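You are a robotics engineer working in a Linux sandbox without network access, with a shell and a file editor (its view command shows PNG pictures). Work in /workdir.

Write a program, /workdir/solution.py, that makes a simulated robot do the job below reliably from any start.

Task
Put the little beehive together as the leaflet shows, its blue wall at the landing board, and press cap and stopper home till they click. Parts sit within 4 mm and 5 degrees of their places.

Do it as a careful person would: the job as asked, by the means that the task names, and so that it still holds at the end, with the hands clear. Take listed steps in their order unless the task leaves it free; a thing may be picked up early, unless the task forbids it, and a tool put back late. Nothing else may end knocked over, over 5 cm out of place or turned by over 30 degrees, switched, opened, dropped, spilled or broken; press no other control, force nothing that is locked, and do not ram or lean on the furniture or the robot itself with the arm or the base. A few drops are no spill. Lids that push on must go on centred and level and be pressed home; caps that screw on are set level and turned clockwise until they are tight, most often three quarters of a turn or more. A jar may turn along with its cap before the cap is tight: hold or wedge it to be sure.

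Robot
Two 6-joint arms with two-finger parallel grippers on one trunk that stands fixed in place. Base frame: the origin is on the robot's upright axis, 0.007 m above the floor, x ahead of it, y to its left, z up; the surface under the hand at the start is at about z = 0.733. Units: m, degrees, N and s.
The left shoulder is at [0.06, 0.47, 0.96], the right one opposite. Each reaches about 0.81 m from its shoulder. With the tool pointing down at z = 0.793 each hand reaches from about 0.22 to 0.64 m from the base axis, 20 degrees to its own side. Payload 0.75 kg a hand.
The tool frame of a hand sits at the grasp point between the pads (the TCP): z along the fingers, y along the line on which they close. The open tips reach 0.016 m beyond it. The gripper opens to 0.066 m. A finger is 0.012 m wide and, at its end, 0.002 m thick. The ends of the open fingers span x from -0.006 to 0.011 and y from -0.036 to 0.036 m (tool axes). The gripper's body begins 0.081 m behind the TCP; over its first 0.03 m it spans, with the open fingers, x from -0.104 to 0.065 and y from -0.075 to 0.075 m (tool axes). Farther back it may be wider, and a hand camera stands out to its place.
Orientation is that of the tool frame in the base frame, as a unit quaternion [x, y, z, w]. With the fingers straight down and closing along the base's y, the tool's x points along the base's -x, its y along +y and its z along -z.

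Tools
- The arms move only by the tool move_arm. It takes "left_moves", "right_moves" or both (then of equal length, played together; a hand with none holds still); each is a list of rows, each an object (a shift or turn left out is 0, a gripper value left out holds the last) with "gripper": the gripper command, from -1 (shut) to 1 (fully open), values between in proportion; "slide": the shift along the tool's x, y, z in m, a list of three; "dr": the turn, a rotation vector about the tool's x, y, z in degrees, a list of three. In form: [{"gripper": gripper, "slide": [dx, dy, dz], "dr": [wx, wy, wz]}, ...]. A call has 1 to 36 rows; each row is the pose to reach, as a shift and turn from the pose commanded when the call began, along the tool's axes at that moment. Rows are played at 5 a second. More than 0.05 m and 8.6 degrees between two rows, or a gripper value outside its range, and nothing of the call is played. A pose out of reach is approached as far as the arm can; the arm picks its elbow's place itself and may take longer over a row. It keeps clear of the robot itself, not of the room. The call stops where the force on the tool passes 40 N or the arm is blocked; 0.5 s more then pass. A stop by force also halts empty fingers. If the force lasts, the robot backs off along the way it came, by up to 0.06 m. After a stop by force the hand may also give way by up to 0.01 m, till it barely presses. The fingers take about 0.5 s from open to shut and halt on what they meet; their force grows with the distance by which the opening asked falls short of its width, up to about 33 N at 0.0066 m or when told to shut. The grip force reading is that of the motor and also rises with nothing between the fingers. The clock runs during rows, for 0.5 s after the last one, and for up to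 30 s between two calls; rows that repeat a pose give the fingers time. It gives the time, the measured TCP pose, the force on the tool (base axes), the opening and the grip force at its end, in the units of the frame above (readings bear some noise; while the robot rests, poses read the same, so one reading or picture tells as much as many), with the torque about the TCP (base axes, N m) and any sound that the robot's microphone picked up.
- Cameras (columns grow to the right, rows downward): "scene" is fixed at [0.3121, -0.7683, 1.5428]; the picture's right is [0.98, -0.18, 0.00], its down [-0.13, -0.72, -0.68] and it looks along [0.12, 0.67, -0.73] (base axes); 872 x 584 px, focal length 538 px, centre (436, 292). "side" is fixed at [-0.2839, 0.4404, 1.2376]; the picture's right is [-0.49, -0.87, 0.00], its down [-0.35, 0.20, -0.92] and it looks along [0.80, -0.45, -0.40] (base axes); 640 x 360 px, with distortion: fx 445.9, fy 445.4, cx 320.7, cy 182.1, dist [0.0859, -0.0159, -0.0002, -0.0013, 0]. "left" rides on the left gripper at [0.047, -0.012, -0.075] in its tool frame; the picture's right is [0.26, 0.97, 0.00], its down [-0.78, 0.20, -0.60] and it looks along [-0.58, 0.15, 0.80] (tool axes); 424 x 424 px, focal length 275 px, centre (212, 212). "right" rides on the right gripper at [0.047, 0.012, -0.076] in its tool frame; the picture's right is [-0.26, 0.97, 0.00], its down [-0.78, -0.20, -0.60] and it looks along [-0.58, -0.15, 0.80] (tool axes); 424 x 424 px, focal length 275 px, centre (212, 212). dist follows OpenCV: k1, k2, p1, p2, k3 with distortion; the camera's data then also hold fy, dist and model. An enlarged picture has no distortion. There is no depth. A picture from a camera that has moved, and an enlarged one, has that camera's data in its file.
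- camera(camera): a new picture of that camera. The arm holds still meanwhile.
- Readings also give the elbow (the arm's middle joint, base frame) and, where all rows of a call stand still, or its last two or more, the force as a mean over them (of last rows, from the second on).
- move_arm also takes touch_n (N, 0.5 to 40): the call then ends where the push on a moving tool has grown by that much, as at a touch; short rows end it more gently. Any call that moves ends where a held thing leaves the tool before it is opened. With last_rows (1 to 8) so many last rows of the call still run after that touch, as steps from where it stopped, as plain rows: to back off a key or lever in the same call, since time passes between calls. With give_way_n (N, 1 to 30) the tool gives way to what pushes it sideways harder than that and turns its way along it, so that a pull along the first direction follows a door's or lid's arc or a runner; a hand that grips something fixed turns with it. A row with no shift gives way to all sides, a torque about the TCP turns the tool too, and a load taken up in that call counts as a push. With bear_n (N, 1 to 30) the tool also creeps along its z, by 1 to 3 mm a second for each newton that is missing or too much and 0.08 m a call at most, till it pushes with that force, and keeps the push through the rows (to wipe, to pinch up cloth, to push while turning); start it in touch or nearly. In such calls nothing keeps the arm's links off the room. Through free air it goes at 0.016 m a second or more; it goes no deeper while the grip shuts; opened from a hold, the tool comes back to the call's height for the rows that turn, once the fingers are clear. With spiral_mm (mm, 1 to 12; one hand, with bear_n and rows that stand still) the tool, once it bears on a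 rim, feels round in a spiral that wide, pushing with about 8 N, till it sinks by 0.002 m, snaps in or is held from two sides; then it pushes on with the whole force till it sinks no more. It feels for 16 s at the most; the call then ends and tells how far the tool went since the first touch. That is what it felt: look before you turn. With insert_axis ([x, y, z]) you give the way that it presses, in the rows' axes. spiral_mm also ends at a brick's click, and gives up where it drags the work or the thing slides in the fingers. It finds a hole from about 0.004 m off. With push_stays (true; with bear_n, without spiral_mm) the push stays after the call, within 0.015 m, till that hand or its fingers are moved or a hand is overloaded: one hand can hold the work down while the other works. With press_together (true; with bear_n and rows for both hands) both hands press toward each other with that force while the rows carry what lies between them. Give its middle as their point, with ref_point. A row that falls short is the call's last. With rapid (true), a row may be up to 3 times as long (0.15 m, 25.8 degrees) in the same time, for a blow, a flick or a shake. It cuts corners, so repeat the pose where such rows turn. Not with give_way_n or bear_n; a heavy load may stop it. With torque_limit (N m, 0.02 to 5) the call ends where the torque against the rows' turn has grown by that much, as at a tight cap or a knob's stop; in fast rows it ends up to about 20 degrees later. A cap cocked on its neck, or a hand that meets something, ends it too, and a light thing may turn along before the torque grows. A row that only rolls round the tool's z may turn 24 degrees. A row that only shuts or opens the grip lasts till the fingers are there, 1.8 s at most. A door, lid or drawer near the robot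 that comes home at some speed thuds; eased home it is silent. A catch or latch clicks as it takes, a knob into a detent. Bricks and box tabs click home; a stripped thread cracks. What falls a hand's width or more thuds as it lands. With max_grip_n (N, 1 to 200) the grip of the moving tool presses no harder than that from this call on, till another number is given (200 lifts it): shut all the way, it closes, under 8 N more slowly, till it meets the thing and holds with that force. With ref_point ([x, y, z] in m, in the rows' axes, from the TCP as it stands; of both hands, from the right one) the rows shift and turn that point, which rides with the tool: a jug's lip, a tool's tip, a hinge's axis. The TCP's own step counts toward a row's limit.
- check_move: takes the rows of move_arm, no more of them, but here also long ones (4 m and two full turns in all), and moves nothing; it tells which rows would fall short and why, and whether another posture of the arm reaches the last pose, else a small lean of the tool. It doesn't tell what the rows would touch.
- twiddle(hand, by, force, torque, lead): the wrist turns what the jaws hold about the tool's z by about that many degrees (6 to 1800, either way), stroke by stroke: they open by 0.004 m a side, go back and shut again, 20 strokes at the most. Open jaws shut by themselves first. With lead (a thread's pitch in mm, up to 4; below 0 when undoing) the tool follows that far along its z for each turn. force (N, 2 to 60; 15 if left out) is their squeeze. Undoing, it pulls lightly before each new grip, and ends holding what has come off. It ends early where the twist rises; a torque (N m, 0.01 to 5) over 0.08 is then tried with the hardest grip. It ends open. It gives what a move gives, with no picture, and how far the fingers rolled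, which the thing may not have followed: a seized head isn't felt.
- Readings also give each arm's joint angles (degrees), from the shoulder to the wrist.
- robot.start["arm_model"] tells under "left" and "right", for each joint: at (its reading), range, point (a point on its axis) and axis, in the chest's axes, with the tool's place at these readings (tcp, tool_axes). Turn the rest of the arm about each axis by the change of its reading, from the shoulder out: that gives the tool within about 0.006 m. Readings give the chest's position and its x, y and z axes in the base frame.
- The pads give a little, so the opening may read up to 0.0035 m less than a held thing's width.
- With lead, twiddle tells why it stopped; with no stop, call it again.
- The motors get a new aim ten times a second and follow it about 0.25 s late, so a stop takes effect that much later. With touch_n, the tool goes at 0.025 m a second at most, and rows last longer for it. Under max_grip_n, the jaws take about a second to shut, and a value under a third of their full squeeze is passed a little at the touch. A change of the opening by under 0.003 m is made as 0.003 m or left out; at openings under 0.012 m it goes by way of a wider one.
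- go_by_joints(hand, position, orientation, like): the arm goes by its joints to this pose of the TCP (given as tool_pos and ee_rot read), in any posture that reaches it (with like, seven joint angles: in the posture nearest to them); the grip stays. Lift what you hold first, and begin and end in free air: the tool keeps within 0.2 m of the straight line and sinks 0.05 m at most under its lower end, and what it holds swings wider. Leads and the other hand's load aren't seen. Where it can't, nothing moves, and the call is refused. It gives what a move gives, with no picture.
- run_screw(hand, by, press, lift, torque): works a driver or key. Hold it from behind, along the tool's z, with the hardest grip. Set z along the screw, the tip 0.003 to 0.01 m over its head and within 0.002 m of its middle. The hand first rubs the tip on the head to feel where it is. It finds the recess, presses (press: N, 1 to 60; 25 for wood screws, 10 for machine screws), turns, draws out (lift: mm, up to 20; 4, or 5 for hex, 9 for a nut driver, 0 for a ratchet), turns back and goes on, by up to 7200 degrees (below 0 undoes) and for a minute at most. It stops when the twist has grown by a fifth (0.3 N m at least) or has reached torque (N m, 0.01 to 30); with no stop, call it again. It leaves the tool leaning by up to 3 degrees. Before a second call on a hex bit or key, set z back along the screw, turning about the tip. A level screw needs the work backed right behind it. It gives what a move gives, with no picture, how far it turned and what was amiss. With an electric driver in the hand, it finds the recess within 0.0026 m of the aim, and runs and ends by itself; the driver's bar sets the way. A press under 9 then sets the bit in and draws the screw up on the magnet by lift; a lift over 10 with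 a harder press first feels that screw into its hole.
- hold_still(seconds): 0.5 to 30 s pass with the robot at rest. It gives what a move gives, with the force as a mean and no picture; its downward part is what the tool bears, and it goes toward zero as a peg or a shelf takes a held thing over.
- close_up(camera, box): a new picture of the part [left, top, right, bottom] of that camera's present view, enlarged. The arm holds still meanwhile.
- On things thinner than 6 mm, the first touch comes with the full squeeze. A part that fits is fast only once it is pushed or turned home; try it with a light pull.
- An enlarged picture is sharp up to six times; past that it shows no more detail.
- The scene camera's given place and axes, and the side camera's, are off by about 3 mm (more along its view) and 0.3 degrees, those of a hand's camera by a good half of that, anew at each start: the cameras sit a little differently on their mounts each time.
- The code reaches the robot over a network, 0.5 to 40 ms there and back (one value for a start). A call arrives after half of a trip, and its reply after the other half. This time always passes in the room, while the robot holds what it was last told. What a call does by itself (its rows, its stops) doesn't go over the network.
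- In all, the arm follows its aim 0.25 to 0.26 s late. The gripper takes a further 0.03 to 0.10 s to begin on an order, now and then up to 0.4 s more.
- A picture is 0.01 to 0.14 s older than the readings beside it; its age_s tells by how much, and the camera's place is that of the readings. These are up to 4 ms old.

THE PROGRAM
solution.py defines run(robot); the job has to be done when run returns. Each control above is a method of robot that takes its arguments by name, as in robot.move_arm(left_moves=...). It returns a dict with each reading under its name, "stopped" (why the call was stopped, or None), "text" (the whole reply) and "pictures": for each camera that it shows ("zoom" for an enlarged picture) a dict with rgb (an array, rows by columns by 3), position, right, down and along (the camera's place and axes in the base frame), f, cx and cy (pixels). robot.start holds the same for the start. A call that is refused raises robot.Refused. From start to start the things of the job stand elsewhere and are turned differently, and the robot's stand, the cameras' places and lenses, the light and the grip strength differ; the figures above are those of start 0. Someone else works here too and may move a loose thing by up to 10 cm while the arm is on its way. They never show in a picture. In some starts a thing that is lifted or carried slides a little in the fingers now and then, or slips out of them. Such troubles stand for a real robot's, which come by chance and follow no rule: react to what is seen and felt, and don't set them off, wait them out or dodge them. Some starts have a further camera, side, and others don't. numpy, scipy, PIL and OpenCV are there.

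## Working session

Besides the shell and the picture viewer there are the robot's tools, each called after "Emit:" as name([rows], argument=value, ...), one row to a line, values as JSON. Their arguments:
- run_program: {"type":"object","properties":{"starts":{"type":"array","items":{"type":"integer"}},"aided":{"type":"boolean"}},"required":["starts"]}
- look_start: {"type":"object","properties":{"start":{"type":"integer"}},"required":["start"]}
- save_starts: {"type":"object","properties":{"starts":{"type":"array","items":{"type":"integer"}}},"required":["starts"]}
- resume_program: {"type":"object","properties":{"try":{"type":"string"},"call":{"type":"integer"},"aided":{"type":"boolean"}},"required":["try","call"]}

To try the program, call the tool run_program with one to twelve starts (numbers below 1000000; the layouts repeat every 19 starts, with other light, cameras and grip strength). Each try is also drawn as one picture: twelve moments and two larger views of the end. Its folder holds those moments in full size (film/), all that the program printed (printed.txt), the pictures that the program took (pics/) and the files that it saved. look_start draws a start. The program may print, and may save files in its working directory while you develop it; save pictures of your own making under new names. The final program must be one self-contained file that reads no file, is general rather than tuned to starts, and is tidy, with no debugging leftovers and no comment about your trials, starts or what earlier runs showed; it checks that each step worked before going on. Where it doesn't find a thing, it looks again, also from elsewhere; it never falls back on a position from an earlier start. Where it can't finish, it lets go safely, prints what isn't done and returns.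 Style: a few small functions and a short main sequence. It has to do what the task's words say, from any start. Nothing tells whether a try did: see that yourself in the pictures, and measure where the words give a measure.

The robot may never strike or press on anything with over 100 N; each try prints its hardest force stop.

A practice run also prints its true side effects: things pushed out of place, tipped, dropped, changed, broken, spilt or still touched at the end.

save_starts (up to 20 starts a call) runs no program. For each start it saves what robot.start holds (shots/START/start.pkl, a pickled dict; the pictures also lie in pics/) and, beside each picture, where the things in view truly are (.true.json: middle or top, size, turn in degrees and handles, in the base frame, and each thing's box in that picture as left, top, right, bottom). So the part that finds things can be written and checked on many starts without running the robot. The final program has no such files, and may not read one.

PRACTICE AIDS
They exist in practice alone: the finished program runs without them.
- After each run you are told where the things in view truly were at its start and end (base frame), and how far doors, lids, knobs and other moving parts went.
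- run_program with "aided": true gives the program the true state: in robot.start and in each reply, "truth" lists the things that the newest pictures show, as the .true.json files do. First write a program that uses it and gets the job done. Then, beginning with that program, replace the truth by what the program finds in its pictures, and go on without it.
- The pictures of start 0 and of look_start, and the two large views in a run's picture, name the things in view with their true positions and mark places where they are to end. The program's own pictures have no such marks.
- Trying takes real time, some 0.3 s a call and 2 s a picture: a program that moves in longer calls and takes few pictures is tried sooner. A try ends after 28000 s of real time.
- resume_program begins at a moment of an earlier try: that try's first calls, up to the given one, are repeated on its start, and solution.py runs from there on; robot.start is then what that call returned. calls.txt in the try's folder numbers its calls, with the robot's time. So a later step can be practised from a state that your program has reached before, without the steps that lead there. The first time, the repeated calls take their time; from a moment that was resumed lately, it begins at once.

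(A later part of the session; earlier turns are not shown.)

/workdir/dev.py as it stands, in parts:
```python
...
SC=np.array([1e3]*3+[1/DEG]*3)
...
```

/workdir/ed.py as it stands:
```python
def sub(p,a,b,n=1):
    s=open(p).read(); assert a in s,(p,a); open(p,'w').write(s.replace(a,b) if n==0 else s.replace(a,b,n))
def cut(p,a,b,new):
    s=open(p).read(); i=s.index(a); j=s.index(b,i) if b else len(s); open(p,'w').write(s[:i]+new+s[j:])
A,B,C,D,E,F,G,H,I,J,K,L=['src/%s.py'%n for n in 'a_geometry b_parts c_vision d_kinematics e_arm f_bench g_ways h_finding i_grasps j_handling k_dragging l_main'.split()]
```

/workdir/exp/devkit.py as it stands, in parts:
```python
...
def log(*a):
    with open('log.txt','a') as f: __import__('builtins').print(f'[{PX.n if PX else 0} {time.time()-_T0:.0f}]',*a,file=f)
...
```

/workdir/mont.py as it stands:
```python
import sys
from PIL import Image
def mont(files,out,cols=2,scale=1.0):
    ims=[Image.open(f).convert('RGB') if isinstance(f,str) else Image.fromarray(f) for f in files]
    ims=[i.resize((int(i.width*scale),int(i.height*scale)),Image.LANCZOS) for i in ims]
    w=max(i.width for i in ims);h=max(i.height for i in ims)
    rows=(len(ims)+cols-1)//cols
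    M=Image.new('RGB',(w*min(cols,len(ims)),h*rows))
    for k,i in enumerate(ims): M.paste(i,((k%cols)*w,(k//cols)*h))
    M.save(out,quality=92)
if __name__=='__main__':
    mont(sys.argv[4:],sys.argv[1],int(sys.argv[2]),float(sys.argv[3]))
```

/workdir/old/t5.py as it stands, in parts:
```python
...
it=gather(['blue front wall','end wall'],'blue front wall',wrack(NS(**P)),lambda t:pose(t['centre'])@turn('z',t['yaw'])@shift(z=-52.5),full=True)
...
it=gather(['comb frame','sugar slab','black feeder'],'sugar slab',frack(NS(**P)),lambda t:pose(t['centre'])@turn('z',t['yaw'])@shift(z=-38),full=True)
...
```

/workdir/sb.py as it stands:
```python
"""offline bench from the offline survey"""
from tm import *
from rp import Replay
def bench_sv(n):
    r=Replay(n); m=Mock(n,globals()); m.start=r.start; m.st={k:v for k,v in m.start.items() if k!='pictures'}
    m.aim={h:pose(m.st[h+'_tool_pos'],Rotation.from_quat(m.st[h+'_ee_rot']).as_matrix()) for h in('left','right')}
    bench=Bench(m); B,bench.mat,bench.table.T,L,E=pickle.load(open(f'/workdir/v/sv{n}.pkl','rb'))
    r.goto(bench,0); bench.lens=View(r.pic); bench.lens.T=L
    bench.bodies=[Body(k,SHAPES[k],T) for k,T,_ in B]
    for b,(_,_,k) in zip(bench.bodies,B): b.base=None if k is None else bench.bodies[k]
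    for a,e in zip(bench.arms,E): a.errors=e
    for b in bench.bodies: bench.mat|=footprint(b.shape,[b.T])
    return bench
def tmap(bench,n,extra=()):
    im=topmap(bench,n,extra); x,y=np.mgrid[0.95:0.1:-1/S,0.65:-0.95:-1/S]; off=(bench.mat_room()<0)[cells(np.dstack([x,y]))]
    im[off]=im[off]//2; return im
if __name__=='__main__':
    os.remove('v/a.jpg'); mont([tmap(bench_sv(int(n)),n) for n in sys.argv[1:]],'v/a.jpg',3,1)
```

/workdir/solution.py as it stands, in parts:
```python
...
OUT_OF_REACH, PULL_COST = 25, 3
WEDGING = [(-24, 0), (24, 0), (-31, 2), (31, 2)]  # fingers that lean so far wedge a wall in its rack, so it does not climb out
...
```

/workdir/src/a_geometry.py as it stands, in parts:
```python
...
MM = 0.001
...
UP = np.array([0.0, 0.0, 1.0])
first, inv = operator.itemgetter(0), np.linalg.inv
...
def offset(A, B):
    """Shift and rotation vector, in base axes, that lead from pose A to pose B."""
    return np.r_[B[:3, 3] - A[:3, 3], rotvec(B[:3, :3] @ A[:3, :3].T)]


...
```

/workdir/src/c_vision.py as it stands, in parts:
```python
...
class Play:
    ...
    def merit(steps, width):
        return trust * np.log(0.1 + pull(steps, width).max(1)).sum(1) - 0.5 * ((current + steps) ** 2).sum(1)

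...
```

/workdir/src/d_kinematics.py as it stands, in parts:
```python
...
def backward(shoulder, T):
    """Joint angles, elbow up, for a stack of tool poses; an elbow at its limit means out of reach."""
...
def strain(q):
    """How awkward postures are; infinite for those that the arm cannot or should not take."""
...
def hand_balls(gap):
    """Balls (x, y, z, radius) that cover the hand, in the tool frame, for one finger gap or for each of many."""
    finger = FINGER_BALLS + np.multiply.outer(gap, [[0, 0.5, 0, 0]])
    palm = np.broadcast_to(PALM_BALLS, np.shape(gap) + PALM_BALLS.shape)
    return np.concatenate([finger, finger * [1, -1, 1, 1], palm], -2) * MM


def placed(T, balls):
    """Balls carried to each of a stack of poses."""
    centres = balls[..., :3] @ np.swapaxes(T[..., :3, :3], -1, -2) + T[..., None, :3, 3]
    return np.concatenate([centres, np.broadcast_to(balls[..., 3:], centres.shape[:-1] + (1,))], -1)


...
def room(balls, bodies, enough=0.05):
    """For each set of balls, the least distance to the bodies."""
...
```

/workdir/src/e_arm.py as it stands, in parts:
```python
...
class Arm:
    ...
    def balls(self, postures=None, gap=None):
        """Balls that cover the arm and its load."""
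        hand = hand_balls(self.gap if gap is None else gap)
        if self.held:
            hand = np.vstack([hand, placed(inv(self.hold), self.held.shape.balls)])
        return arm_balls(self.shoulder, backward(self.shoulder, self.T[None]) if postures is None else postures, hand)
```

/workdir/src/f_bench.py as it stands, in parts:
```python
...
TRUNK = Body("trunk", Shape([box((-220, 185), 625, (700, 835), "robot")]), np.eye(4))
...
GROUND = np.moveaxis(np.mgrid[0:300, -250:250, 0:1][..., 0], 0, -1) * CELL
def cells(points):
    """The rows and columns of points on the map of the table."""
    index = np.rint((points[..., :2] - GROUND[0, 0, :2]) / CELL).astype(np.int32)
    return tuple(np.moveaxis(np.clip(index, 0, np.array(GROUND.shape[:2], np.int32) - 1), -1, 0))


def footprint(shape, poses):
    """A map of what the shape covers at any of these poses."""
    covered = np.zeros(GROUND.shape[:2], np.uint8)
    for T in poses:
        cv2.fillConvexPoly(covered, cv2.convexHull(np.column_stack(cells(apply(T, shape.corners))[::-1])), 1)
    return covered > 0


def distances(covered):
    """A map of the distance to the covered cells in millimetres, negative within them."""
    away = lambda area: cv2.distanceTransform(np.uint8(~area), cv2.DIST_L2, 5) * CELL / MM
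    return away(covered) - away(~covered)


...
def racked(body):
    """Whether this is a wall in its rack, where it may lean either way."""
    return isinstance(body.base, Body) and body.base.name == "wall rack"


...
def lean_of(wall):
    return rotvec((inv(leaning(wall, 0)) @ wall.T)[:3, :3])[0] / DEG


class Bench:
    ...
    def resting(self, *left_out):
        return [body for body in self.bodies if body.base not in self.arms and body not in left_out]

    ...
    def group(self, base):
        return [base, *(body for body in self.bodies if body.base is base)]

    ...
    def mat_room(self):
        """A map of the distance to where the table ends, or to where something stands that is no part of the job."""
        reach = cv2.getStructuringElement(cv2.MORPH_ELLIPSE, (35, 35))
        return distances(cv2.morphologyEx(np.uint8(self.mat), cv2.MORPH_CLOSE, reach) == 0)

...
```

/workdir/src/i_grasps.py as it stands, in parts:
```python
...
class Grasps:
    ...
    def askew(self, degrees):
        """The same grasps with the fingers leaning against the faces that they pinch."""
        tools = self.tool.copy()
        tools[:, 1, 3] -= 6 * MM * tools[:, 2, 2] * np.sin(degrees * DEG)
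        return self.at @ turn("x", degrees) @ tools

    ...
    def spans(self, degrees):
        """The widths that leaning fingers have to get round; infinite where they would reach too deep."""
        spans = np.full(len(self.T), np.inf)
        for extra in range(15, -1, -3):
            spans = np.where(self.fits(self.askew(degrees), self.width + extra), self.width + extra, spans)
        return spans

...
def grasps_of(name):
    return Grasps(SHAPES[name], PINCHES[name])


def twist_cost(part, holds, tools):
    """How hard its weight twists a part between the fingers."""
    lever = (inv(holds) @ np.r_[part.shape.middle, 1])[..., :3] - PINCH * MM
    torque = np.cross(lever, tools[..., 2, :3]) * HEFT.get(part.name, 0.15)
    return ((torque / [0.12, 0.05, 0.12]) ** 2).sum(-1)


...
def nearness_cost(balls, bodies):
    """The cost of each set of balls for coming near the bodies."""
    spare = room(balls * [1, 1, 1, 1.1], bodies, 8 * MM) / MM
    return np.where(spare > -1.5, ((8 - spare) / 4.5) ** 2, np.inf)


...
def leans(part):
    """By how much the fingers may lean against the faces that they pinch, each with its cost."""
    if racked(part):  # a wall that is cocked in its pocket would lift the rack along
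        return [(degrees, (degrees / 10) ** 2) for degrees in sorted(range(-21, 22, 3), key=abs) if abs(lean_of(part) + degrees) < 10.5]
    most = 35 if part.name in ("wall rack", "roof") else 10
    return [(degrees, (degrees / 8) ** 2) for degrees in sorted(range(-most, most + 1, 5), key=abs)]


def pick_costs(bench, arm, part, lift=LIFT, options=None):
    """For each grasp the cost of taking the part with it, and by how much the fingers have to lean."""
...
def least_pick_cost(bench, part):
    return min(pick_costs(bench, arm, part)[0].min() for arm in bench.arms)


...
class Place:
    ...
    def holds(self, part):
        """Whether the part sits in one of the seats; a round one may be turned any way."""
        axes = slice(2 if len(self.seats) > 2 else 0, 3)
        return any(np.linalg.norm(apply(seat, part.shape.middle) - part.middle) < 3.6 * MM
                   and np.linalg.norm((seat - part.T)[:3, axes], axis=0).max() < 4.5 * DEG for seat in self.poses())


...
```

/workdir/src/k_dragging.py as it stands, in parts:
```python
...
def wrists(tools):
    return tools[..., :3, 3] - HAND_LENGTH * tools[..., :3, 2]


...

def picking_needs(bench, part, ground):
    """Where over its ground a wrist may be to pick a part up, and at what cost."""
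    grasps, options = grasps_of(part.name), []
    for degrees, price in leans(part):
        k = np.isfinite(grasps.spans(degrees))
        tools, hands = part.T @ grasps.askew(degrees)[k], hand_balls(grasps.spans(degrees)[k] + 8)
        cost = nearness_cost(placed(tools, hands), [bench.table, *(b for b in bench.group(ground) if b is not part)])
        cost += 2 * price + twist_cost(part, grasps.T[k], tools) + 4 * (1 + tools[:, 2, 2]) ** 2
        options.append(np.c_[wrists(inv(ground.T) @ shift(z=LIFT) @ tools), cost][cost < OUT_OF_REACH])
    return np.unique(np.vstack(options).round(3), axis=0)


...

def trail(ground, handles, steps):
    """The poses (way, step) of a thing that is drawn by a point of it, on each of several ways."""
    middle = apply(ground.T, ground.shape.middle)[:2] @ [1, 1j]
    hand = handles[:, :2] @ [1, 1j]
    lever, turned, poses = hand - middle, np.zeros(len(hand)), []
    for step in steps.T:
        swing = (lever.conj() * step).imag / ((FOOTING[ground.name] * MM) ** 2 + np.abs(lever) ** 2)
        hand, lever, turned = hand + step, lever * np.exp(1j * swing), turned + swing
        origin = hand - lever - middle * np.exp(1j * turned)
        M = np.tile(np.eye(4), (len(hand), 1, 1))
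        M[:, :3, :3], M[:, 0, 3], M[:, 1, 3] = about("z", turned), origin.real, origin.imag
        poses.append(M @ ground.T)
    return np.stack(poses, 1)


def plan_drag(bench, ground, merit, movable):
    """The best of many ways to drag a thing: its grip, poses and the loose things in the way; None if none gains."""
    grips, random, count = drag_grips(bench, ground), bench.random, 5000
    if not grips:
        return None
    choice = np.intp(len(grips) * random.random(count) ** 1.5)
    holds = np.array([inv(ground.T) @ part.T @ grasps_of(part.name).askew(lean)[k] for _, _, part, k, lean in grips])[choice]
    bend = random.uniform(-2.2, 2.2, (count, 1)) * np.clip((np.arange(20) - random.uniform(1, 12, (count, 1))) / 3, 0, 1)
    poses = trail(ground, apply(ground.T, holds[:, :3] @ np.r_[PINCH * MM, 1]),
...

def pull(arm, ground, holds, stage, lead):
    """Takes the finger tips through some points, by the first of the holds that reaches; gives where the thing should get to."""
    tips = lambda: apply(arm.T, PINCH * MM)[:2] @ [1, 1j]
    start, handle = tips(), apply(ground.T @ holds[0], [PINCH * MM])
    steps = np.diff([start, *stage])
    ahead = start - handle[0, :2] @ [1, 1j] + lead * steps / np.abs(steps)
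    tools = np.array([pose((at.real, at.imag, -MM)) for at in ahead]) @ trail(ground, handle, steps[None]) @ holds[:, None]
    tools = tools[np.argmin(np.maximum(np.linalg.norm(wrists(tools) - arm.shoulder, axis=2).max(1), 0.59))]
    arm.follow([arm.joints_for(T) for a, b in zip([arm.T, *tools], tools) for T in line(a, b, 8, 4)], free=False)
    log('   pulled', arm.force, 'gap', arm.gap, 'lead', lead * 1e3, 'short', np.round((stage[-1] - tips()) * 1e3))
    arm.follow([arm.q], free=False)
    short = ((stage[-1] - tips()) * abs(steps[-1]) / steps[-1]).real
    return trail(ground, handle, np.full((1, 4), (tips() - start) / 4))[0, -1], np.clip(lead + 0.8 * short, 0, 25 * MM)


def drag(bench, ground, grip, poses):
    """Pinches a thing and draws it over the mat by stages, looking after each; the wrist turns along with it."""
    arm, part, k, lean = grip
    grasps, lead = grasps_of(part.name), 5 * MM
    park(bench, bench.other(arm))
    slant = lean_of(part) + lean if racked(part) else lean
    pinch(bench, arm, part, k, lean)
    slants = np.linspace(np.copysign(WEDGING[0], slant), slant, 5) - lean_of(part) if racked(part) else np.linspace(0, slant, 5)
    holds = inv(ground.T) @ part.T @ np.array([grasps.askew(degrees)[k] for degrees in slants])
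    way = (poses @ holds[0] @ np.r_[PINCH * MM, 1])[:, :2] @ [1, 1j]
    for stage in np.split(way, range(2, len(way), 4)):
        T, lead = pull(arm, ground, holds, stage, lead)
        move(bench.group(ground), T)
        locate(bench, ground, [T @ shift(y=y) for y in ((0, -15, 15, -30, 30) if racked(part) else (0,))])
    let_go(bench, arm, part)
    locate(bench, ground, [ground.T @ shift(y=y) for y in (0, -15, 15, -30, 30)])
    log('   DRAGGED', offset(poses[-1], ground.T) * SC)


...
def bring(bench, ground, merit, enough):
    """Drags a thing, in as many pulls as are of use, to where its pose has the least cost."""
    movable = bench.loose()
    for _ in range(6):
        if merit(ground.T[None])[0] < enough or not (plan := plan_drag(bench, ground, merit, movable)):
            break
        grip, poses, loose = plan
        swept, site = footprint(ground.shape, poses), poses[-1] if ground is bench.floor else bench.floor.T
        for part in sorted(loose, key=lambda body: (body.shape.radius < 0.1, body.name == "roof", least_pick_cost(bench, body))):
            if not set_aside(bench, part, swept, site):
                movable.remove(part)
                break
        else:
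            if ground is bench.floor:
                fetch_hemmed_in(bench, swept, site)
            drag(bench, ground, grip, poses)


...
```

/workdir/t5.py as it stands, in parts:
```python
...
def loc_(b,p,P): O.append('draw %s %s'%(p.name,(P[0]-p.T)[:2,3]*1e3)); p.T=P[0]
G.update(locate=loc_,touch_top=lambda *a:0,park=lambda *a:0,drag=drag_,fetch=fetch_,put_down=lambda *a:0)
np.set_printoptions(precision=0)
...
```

View /workdir/v/a.jpg

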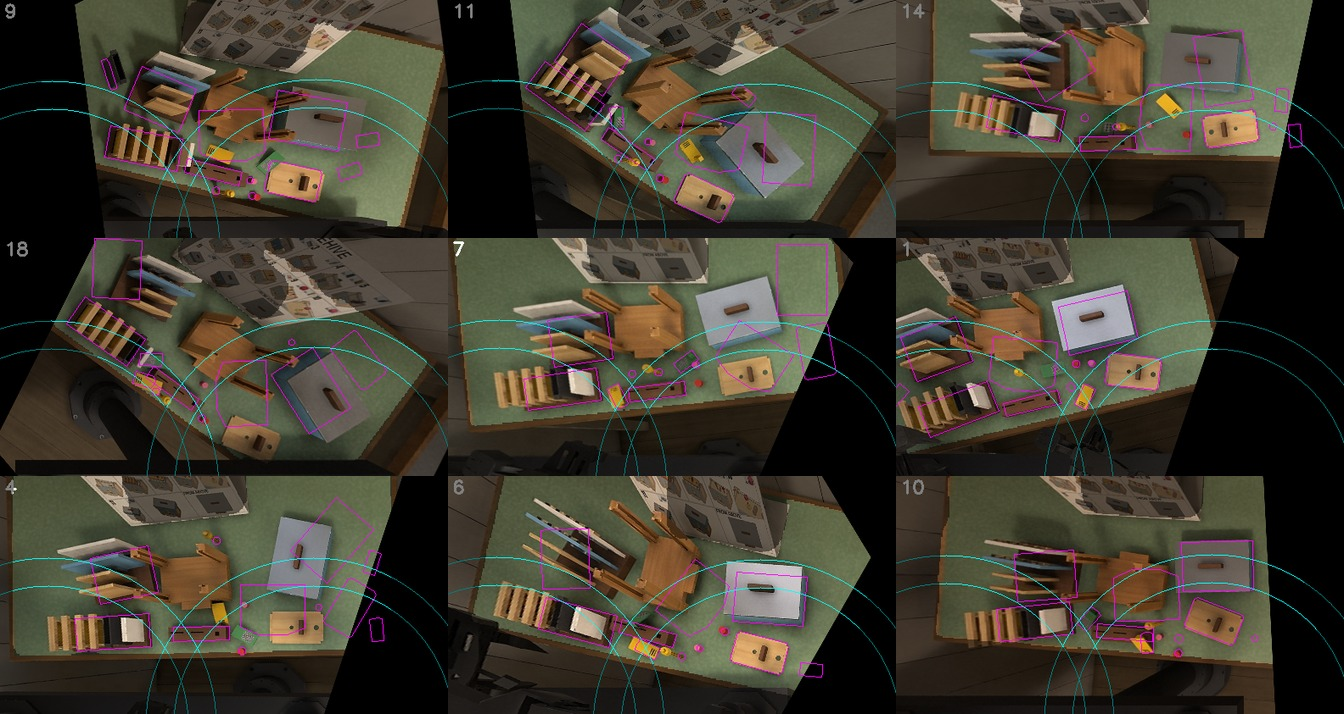

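```bash
cd /workdir && python3 - <<'E'
from ed import *
cut(K,'def picking_needs','def trail','''def picking_needs(bench, part, ground, options=None, chosen=True):
    """Where over its ground a wrist may be to pinch a part, and at what cost."""
    grasps, needs = grasps_of(part.name), []
    for degrees, price in options or leans(part):
        k = np.isfinite(grasps.spans(degrees)) & chosen
        tools, hands = part.T @ grasps.askew(degrees)[k], hand_balls(grasps.spans(degrees)[k] + 8)
        cost = nearness_cost(placed(tools, hands), [bench.table, *(b for b in bench.group(ground) if b is not part)])
        cost += 2 * price + twist_cost(part, grasps.T[k], tools) * (not options) + 4 * (1 + tools[:, 2, 2]) ** 2
        needs.append(np.c_[wrists(inv(ground.T) @ tools), cost][cost < 2 * OUT_OF_REACH])
    return np.unique(np.vstack(needs).round(3), axis=0)


def reach_cost(arms, needs, poses):
    """For each pose of a ground, how hard it is for the arms to meet all these needs."""
    shoulders = np.array([arm.shoulder for arm in arms]) - poses[:, None, :3, 3]
    shoulders, total = np.float32(shoulders @ poses[:, :3, :3]), 0
    for options in map(np.float32, needs):
        at = options[:, :3]
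        span = np.sqrt((shoulders ** 2).sum(2)[..., None] + (at ** 2).sum(1) - 2 * shoulders @ at.T)
        span += 2.3 * np.maximum(shoulders[:1, :, 2:] - at[:, 2] + 0.02, 0) ** 2  # the upper arm does not go below the level
        over = np.maximum(span - 0.545, 0)
        total += (options[:, 3] + np.where(span < 0.592, (over / 0.028) ** 2, OUT_OF_REACH + 300 * (over - 0.04))).min((1, 2), initial=1e4)
    return total


class Handle:
    """A place by which an arm can drag a thing: the grips that it can take there now, and the needs of all grips."""

    def __init__(self, bench, ground, arm, part, options, costs, here):
        grasps = grasps_of(part.name)
        self.arm, self.part, self.point = arm, part, (part.T @ grasps.at[here.argmax()])[:3, 3]
        self.grips = [(costs[j, k], k, options[j][0]) for j, k in zip(*np.nonzero(np.isfinite(costs) & here))]
        self.holds = np.array([inv(ground.T) @ part.T @ grasps.askew(lean)[k] for _, k, lean in self.grips])
        self.needs = picking_needs(bench, part, ground, options, here)

    def best_grip(self, poses, obstacles):
        """The grip that gets farthest through these poses at a fair cost, and how many of them it reaches."""
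        postures = backward(self.arm.shoulder, poses @ self.holds[:, None]).reshape(-1, 6)
        clear = np.isfinite(strain(postures)) & (room(self.arm.balls(postures, 30), obstacles) > 8 * MM)
        reached = np.cumprod(clear.reshape(len(self.holds), -1), 1).sum(1)
        best = np.argmin([grip[0] for grip in self.grips] + (reached < len(poses)) * PULL_COST + 10 / (reached + 0.01))
        return (self.arm, self.part, *self.grips[best][1:]), reached[best]


def drag_handles(bench, ground):
    """The best places by which a thing can be dragged."""
    parts, found = [body for body in bench.group(ground) if body.name.endswith(("floor", "roof", "wall", "rack", "board"))], []
    for part, arm in itertools.product(parts, bench.arms):
        options, places = [(degrees, price / 3) for degrees, price in leans(part)], grasps_of(part.name).at[:, :3, 3]
        if racked(part):
            options = [(int(sign * slant - lean_of(part)), (slant - WEDGING[0]) / 3) for slant in WEDGING for sign in (-1, 1)]
        costs = np.array([pick_costs(bench, arm, part, 0, [option])[0] for option in options])
        for here in (places == np.unique(places, axis=0)[:, None]).all(2):
            found.append((costs[:, here].min(), arm, part, options, costs, here))
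    return [Handle(bench, ground, *rest) for cost, *rest in sorted(found, key=first)[:10] if np.isfinite(cost)]


''')
cut(K,'def plan_drag','def pull(','''def hindrances(bench, ground, poses):
    """For each thing on the table, and for the mat's edge (None): by which step of each way the dragged thing gets to it."""
    rim = GROUND[np.abs(distances(footprint(ground.shape, [ground.T])) + 4) < 0.1]
    rim = rim[np.unique(rim // (16 * MM), axis=0, return_index=True)[1]] + ground.T[:3, 3] * UP
    passed = cells(placed(np.float32(poses @ inv(ground.T)), np.float32(np.pad(rim, ((0, 0), (0, 1))))))
    for body in [None, *(body for body in bench.resting(*bench.group(ground)) if not body.base)]:
        away = distances(footprint(body.shape, [body.T])) if body else bench.mat_room()
        gap, at_first = away[passed].min(2), away[cells(rim)].min()
        struck = np.maximum.accumulate(gap < np.minimum(at_first - 4 + np.arange(20), 16), 1)
        if body in bench.loose():
            struck |= (gap < min(at_first - 4, 40 if body.shape.radius < 0.1 else 0)) | (at_first < 0)
        yield body, struck


def plan_drag(bench, ground, merit, movable):
    """The best of many ways to drag a thing; None if none gains.

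    Gives the first grip, the poses of the whole way, how many of them that grip reaches, and the loose things in the way.
    """
    handles, random, count = drag_handles(bench, ground), bench.random, 5000
    if not handles:
        return None
    choice = np.intp(len(handles) * random.random(count) ** 1.5)
    bend = random.uniform(-2.2, 2.2, (count, 1)) * np.clip((np.arange(20) - random.uniform(1, 12, (count, 1))) / 3, 0, 1)
    poses = trail(ground, np.array([handle.point for handle in handles])[choice],
                  15 * MM * np.exp(1j * (random.uniform(0, 2 * np.pi, (count, 1)) + bend)))
    cost, in_the_way = PULL_COST + np.tile(0.15 * np.arange(20), (count, 1)), dict(hindrances(bench, ground, poses))
    for body, struck in in_the_way.items():
        cost[struck] += 2 + least_pick_cost(bench, body) + (body.shape.radius / (45 * MM)) ** 2 if body in movable else np.inf
    for k, handle in enumerate(handles):
        effort = np.maximum.accumulate(reach_cost([handle.arm], [handle.needs], poses[choice == k].reshape(-1, 4, 4)).reshape(-1, 20), 1)
        cost[choice == k] += np.where(effort < OUT_OF_REACH, 0.3 * effort, np.inf) + (handle.point - ground.middle)[2] / (60 * MM)
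    cost[np.isfinite(cost)] += merit(poses[np.isfinite(cost)]) - merit(ground.T[None])
    for way in np.argsort(cost.min(1))[:min((cost.min(1) < 0).sum(), 60)]:
        last = cost[way].argmin()
        loose = [body for body, struck in in_the_way.items() if struck[way, last]]
        grip, reached = handles[choice[way]].best_grip(poses[way, :last + 1], [TRUNK, *bench.resting(*bench.group(ground), *loose)])
        if reached > min(last, 1):
            log('   drag plan', ground.name, 'merit %.1f from %.1f' % (merit(poses[way, last][None])[0], merit(ground.T[None])[0]), offset(ground.T, poses[way, last])[[0, 1, 5]] * SC[[0, 1, 5]], reached, 'of', last + 1, [b.name for b in loose])
            return grip, poses[way, :last + 1], reached, loose
    return None


''')
sub(K,'''        grip, poses, loose = plan
''','''        grip, poses, reached, loose = plan
''')
sub(K,'''            drag(bench, ground, grip, poses)
''','''            drag(bench, ground, grip, poses[:reached])
''')
sub('t5.py',"G.update(","_sa=set_aside\ndef sa_(b,p,*a):\n    r=_sa(b,p,*a)\n    if not r: O[-1]+=f' [{p.name} FAILS]'\n    return r\nG.update(set_aside=sa_,")
E
grep -n "SC" dev.py | head -2; time ./par t5.py
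```

```text
31:SC=np.array([1e3]*3+[1/DEG]*3)
0 16s d 0.49 rack 0 0 
    floor merit 19.9 [ -81 -251 -10] 20 of 20  [crow 0] [roof 5] [gree 0] [cap 1] right floor z118 lean 0
1 19s d 0.54 rack 0 0 
    floor merit 41.5 [-42 19 12] 4 of 4  [cage 0] [gree 1] left floor z118 lean 0 
    floor merit 28.6 [-57 -65 -18] 7 of 7  [cage 0] [gree 0] left floor z118 lean 0 
    draw roof [-61 -35]
2 13s d 0.50 yello 0>6 | rack 29 14 
    wall rack merit 7.9 [-53 9 -20] 5 of 5  right end wall z90 lean 18 
    wall rack merit 0.0 [25 -3 6] 2 of 2  right wall rack z11 lean 0
3 15s d 0.45 rack 27 6 
    floor merit 13.2 [ -83 -267 24] 20 of 20  [roof 0] right floor z118 lean 0 
    wall rack merit 6.9 [ -7 -83 48] 11 of 11  left end wall z90 lean 18 
    wall rack merit 0.0 [ 6 59 -42] 9 of 9  left wall rack z11 lean 0
4 14s d 0.45 rack 0 0 
    floor merit 13.0 [ -91 -263 -4] 20 of 20  [crow 0] [roof 1] [gree 1] [yell 1] [cap 2] right floor z118 lean 0 
    draw cage [-70 0]
5 23s d 0.49 rack 29 17 
    floor merit 19.2 [-130 -70 -33] 13 of 13  [cage 0] [yell 0] [cap 1] right floor z118 lean 0 
    wall rack merit 5.7 [ 2 117 -63] 14 of 14  left end wall z90 lean 18 
    wall rack merit 0.0 [ -6 -92 46] 11 of 11  left wall rack z11 lean 0
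6 19s d 0.47 rack 29 15 
    floor merit 25.9 [-71 -68 -24] 9 of 9  [green slide FAILS] 
    floor merit 17.1 [ -91 -139 -66] 19 of 19  [roof 0] [stop 0] right floor z118 lean 0 
    wall rack merit 5.7 [ -3 101 -54] 12 of 12  left end wall z90 lean 18 
    draw yellow slide [-22 12] 
    wall rack merit 0.0 [ 4 -76 39] 9 of 9  left wall rack z11 lean 0
7 12s d 0.47 rack 0 0 
    floor merit 15.5 [-113 -258 -7] 20 of 20  [crow 0] [roof 3] [stop 1] [gree 3] [cap 1] right floor z118 lean 0
8 18s d 0.49 rack 27 14 
    floor merit 19.7 [-102 -250 -0] 20 of 20  [crow 0] [roof 1] [cap 1] right floor z118 lean 0 
    wall rack merit 3.3 [-27 10 14] 3 of 3  left blue wall z95 lean 18
9 25s d 0.51 white 5>1 | blue  inf>0 | rack 28 4 
    floor merit 21.5 [-71 -7 21] 7 of 7  [gree 1] [yell 1] right floor z118 lean 5 
    wall rack merit 12.1 [-29 1 -4] 2 of 2  left end wall z90 lean 18
10 25s d 0.50 yello 0>5 | rack 27 14 
    floor merit 28.4 [-50 -37 13] 5 of 5  [cage 0] [cap 1] right floor z118 lean 0 
    floor merit 19.5 [-10 -5 -3] 1 of 1  right floor z118 lean 0 
    wall rack merit 5.7 [-24 17 14] 3 of 3  left blue wall z95 lean 18
11 26s d 0.43 white inf>0 | blue  inf>0 | end w inf>0 | end w inf>0 | rack 114 51 
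    floor merit 12.7 [-157 -194 24] 18 of 18  [roof 0] [yell 1] right floor z118 lean 0 
    wall rack merit 54.1 [ 82 87 -66] 5 of 15  left end wall z90 lean 32 
    wall rack merit 22.4 [ 35 90 -45] 5 of 12  left end wall z90 lean 25 
    wall rack merit 21.3 [ -1 77 -25] 2 of 7  left end wall z90 lean 32
12 18s d 0.44 cap 4>0 | rack 0 0 
    floor merit 12.6 [-51 -77 -1] 7 of 7  [yell 0] [stop 1] right floor z118 lean 0
13 20s d 0.49 yello 1>5 | rack 0 0 
    floor merit 18.0 [ -63 -293 7] 20 of 20  [crow 0] [roof 1] [cage 0] [cap 1] [yellow slide FAILS] 
    floor merit 19.6 [ -84 -201 -15] 20 of 20  [gree 3] right floor z118 lean 0
14 22s d 0.49 rack 238 107 
    floor merit 25.9 [-158 -163 -2] 19 of 19  [roof 9] [stop 0] [yell 0] [cage 0] [gree 1] [cap 1] right floor z118 lean 0 
    wall rack merit 16.7 [ -57 -147 47] 8 of 15  [cage 0] left end wall z90 lean 18 
    wall rack merit 16.4 [-50 -41 22] 4 of 6  left end wall z90 lean 18 
    wall rack merit 7.8 [-115 -61 60] 6 of 15  [cage 0] left white wall z95 lean 18 
    wall rack merit 7.5 [-79 -21 41] 9 of 9  left white wall z95 lean -18
15 16s d 0.48 rack 25 7 
    floor merit 15.5 [-89 -19 25] 9 of 9  [cap 1] right floor z118 lean 0 
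    wall rack merit 5.2 [ 23 81 -49] 11 of 11  left end wall z90 lean 18 
    wall rack merit 0.0 [ -9 -63 41] 9 of 9  left wall rack z11 lean 0
16 15s d 0.44 rack 28 14 
    floor merit 12.8 [-169 -235 -19] 20 of 20  [crow 0] [roof 0] [gree 0] [cap 1] right floor z118 lean 0 
    wall rack merit 3.9 [ 2 -23 14] 3 of 3  left end wall z90 lean 18
17 27s d 0.44 rack 30 13 
    floor merit 12.7 [-102 -249 -0] 20 of 20  [crow 0] [roof 0] [green slide FAILS] 
    floor merit 23.7 [ -27 -251 -40] 20 of 20  [cap 2] right floor z118 lean 0 
    floor merit 13.0 [-53 -29 1] 4 of 4  right floor z118 lean 0 
    wall rack merit 0.8 [-29 -1 13] 3 of 3  left end wall z90 lean 18
18 26s d 0.47 white inf>0 | blue  inf>0 | end w inf>0 | end w inf>0 | rack 115 58 
    floor merit 14.8 [-108 -103 -63] 18 of 18  [cap 1] right floor z118 lean 10 
    wall rack merit 110.6 [ 60 94 -69] 4 of 15  left end wall z90 lean 39 
    wall rack merit 112.7 [ 47 68 -50] 5 of 11  left end wall z90 lean 32 
    wall rack merit 114.6 [ 19 43 -27] 2 of 6  left end wall z90 lean 25 
    wall rack merit 117.9 [ 3 26 -13] 2 of 3  left end wall z90 lean 32
real	3m17.305s
user	5m46.443s
sys	0m19.956s
```

```bash
cd /workdir && ls && wc -l src/* && cat exp/go.py && cat build.py
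```

```text
build.py
calib.py
dev.py
ed.py
exp
fo.py
fw.py
lay.py
lb.py
lg
lk.py
lq
mock.py
mock2.py
mont.py
old
par
pics
r_.py
rl.py
rp.py
runs
sb.py
shots
solution.py
src
start0
t1.py
t10.py
t11.py
t2.py
t3.py
t4.py
t5.py
t6.py
t7.py
t8.py
t9.py
tm.py
tr.py
v
zo.py
   178 src/a_geometry.py
   110 src/b_parts.py
   215 src/c_vision.py
   128 src/d_kinematics.py
   176 src/e_arm.py
   195 src/f_bench.py
    65 src/g_ways.py
   256 src/h_finding.py
   224 src/i_grasps.py
   234 src/j_handling.py
   298 src/k_dragging.py
    80 src/l_main.py
  2159 total
RES=None
UPTO=17
_run,_Bench,_fill,_survey=run,Bench,fill,survey
_wrap('set_aside',lambda b,p,*s:(p.name,)); _wrap('recover',lambda b:()); _wrap('touch_top',lambda b,a,p,t:(p.name,t[:,2]))
_print=print
def print(*a): log('PRINT',*a); _print(str(a[0])[:90])
def fill(bench,place):
    if place.part: return
    snap(bench,f'FILL {LEAFLET.index(place)} {place.name}'); _fill(bench,place)
def run(robot):
    bench=begin(robot,RES)
    try:
        if RES or persist(bench,survey):
            for place in LEAFLET[:UPTO]:
                if not persist(bench,fill,place): break
        snap(bench,'TIDY')
        for step in (empty_hands,put_rack_back,stand_back): persist(bench,step)
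        snap(bench,'END')
        print('missing %s'%[p.name for p in LEAFLET if not p.part][:3])
    except Exception: log('CRASH',traceback.format_exc()); snap(bench,'crash'); raise
import glob,sys
def source(extra=None,main=True):
    fs=[f for f in sorted(glob.glob('/workdir/src/*.py'))]
    return '\n\n'.join(open(f).read().rstrip('\n')+'\n' for f in fs+(extra or []))
if __name__=='__main__':
    open('/workdir/solution.py','w').write(source(sys.argv[1:]))
```

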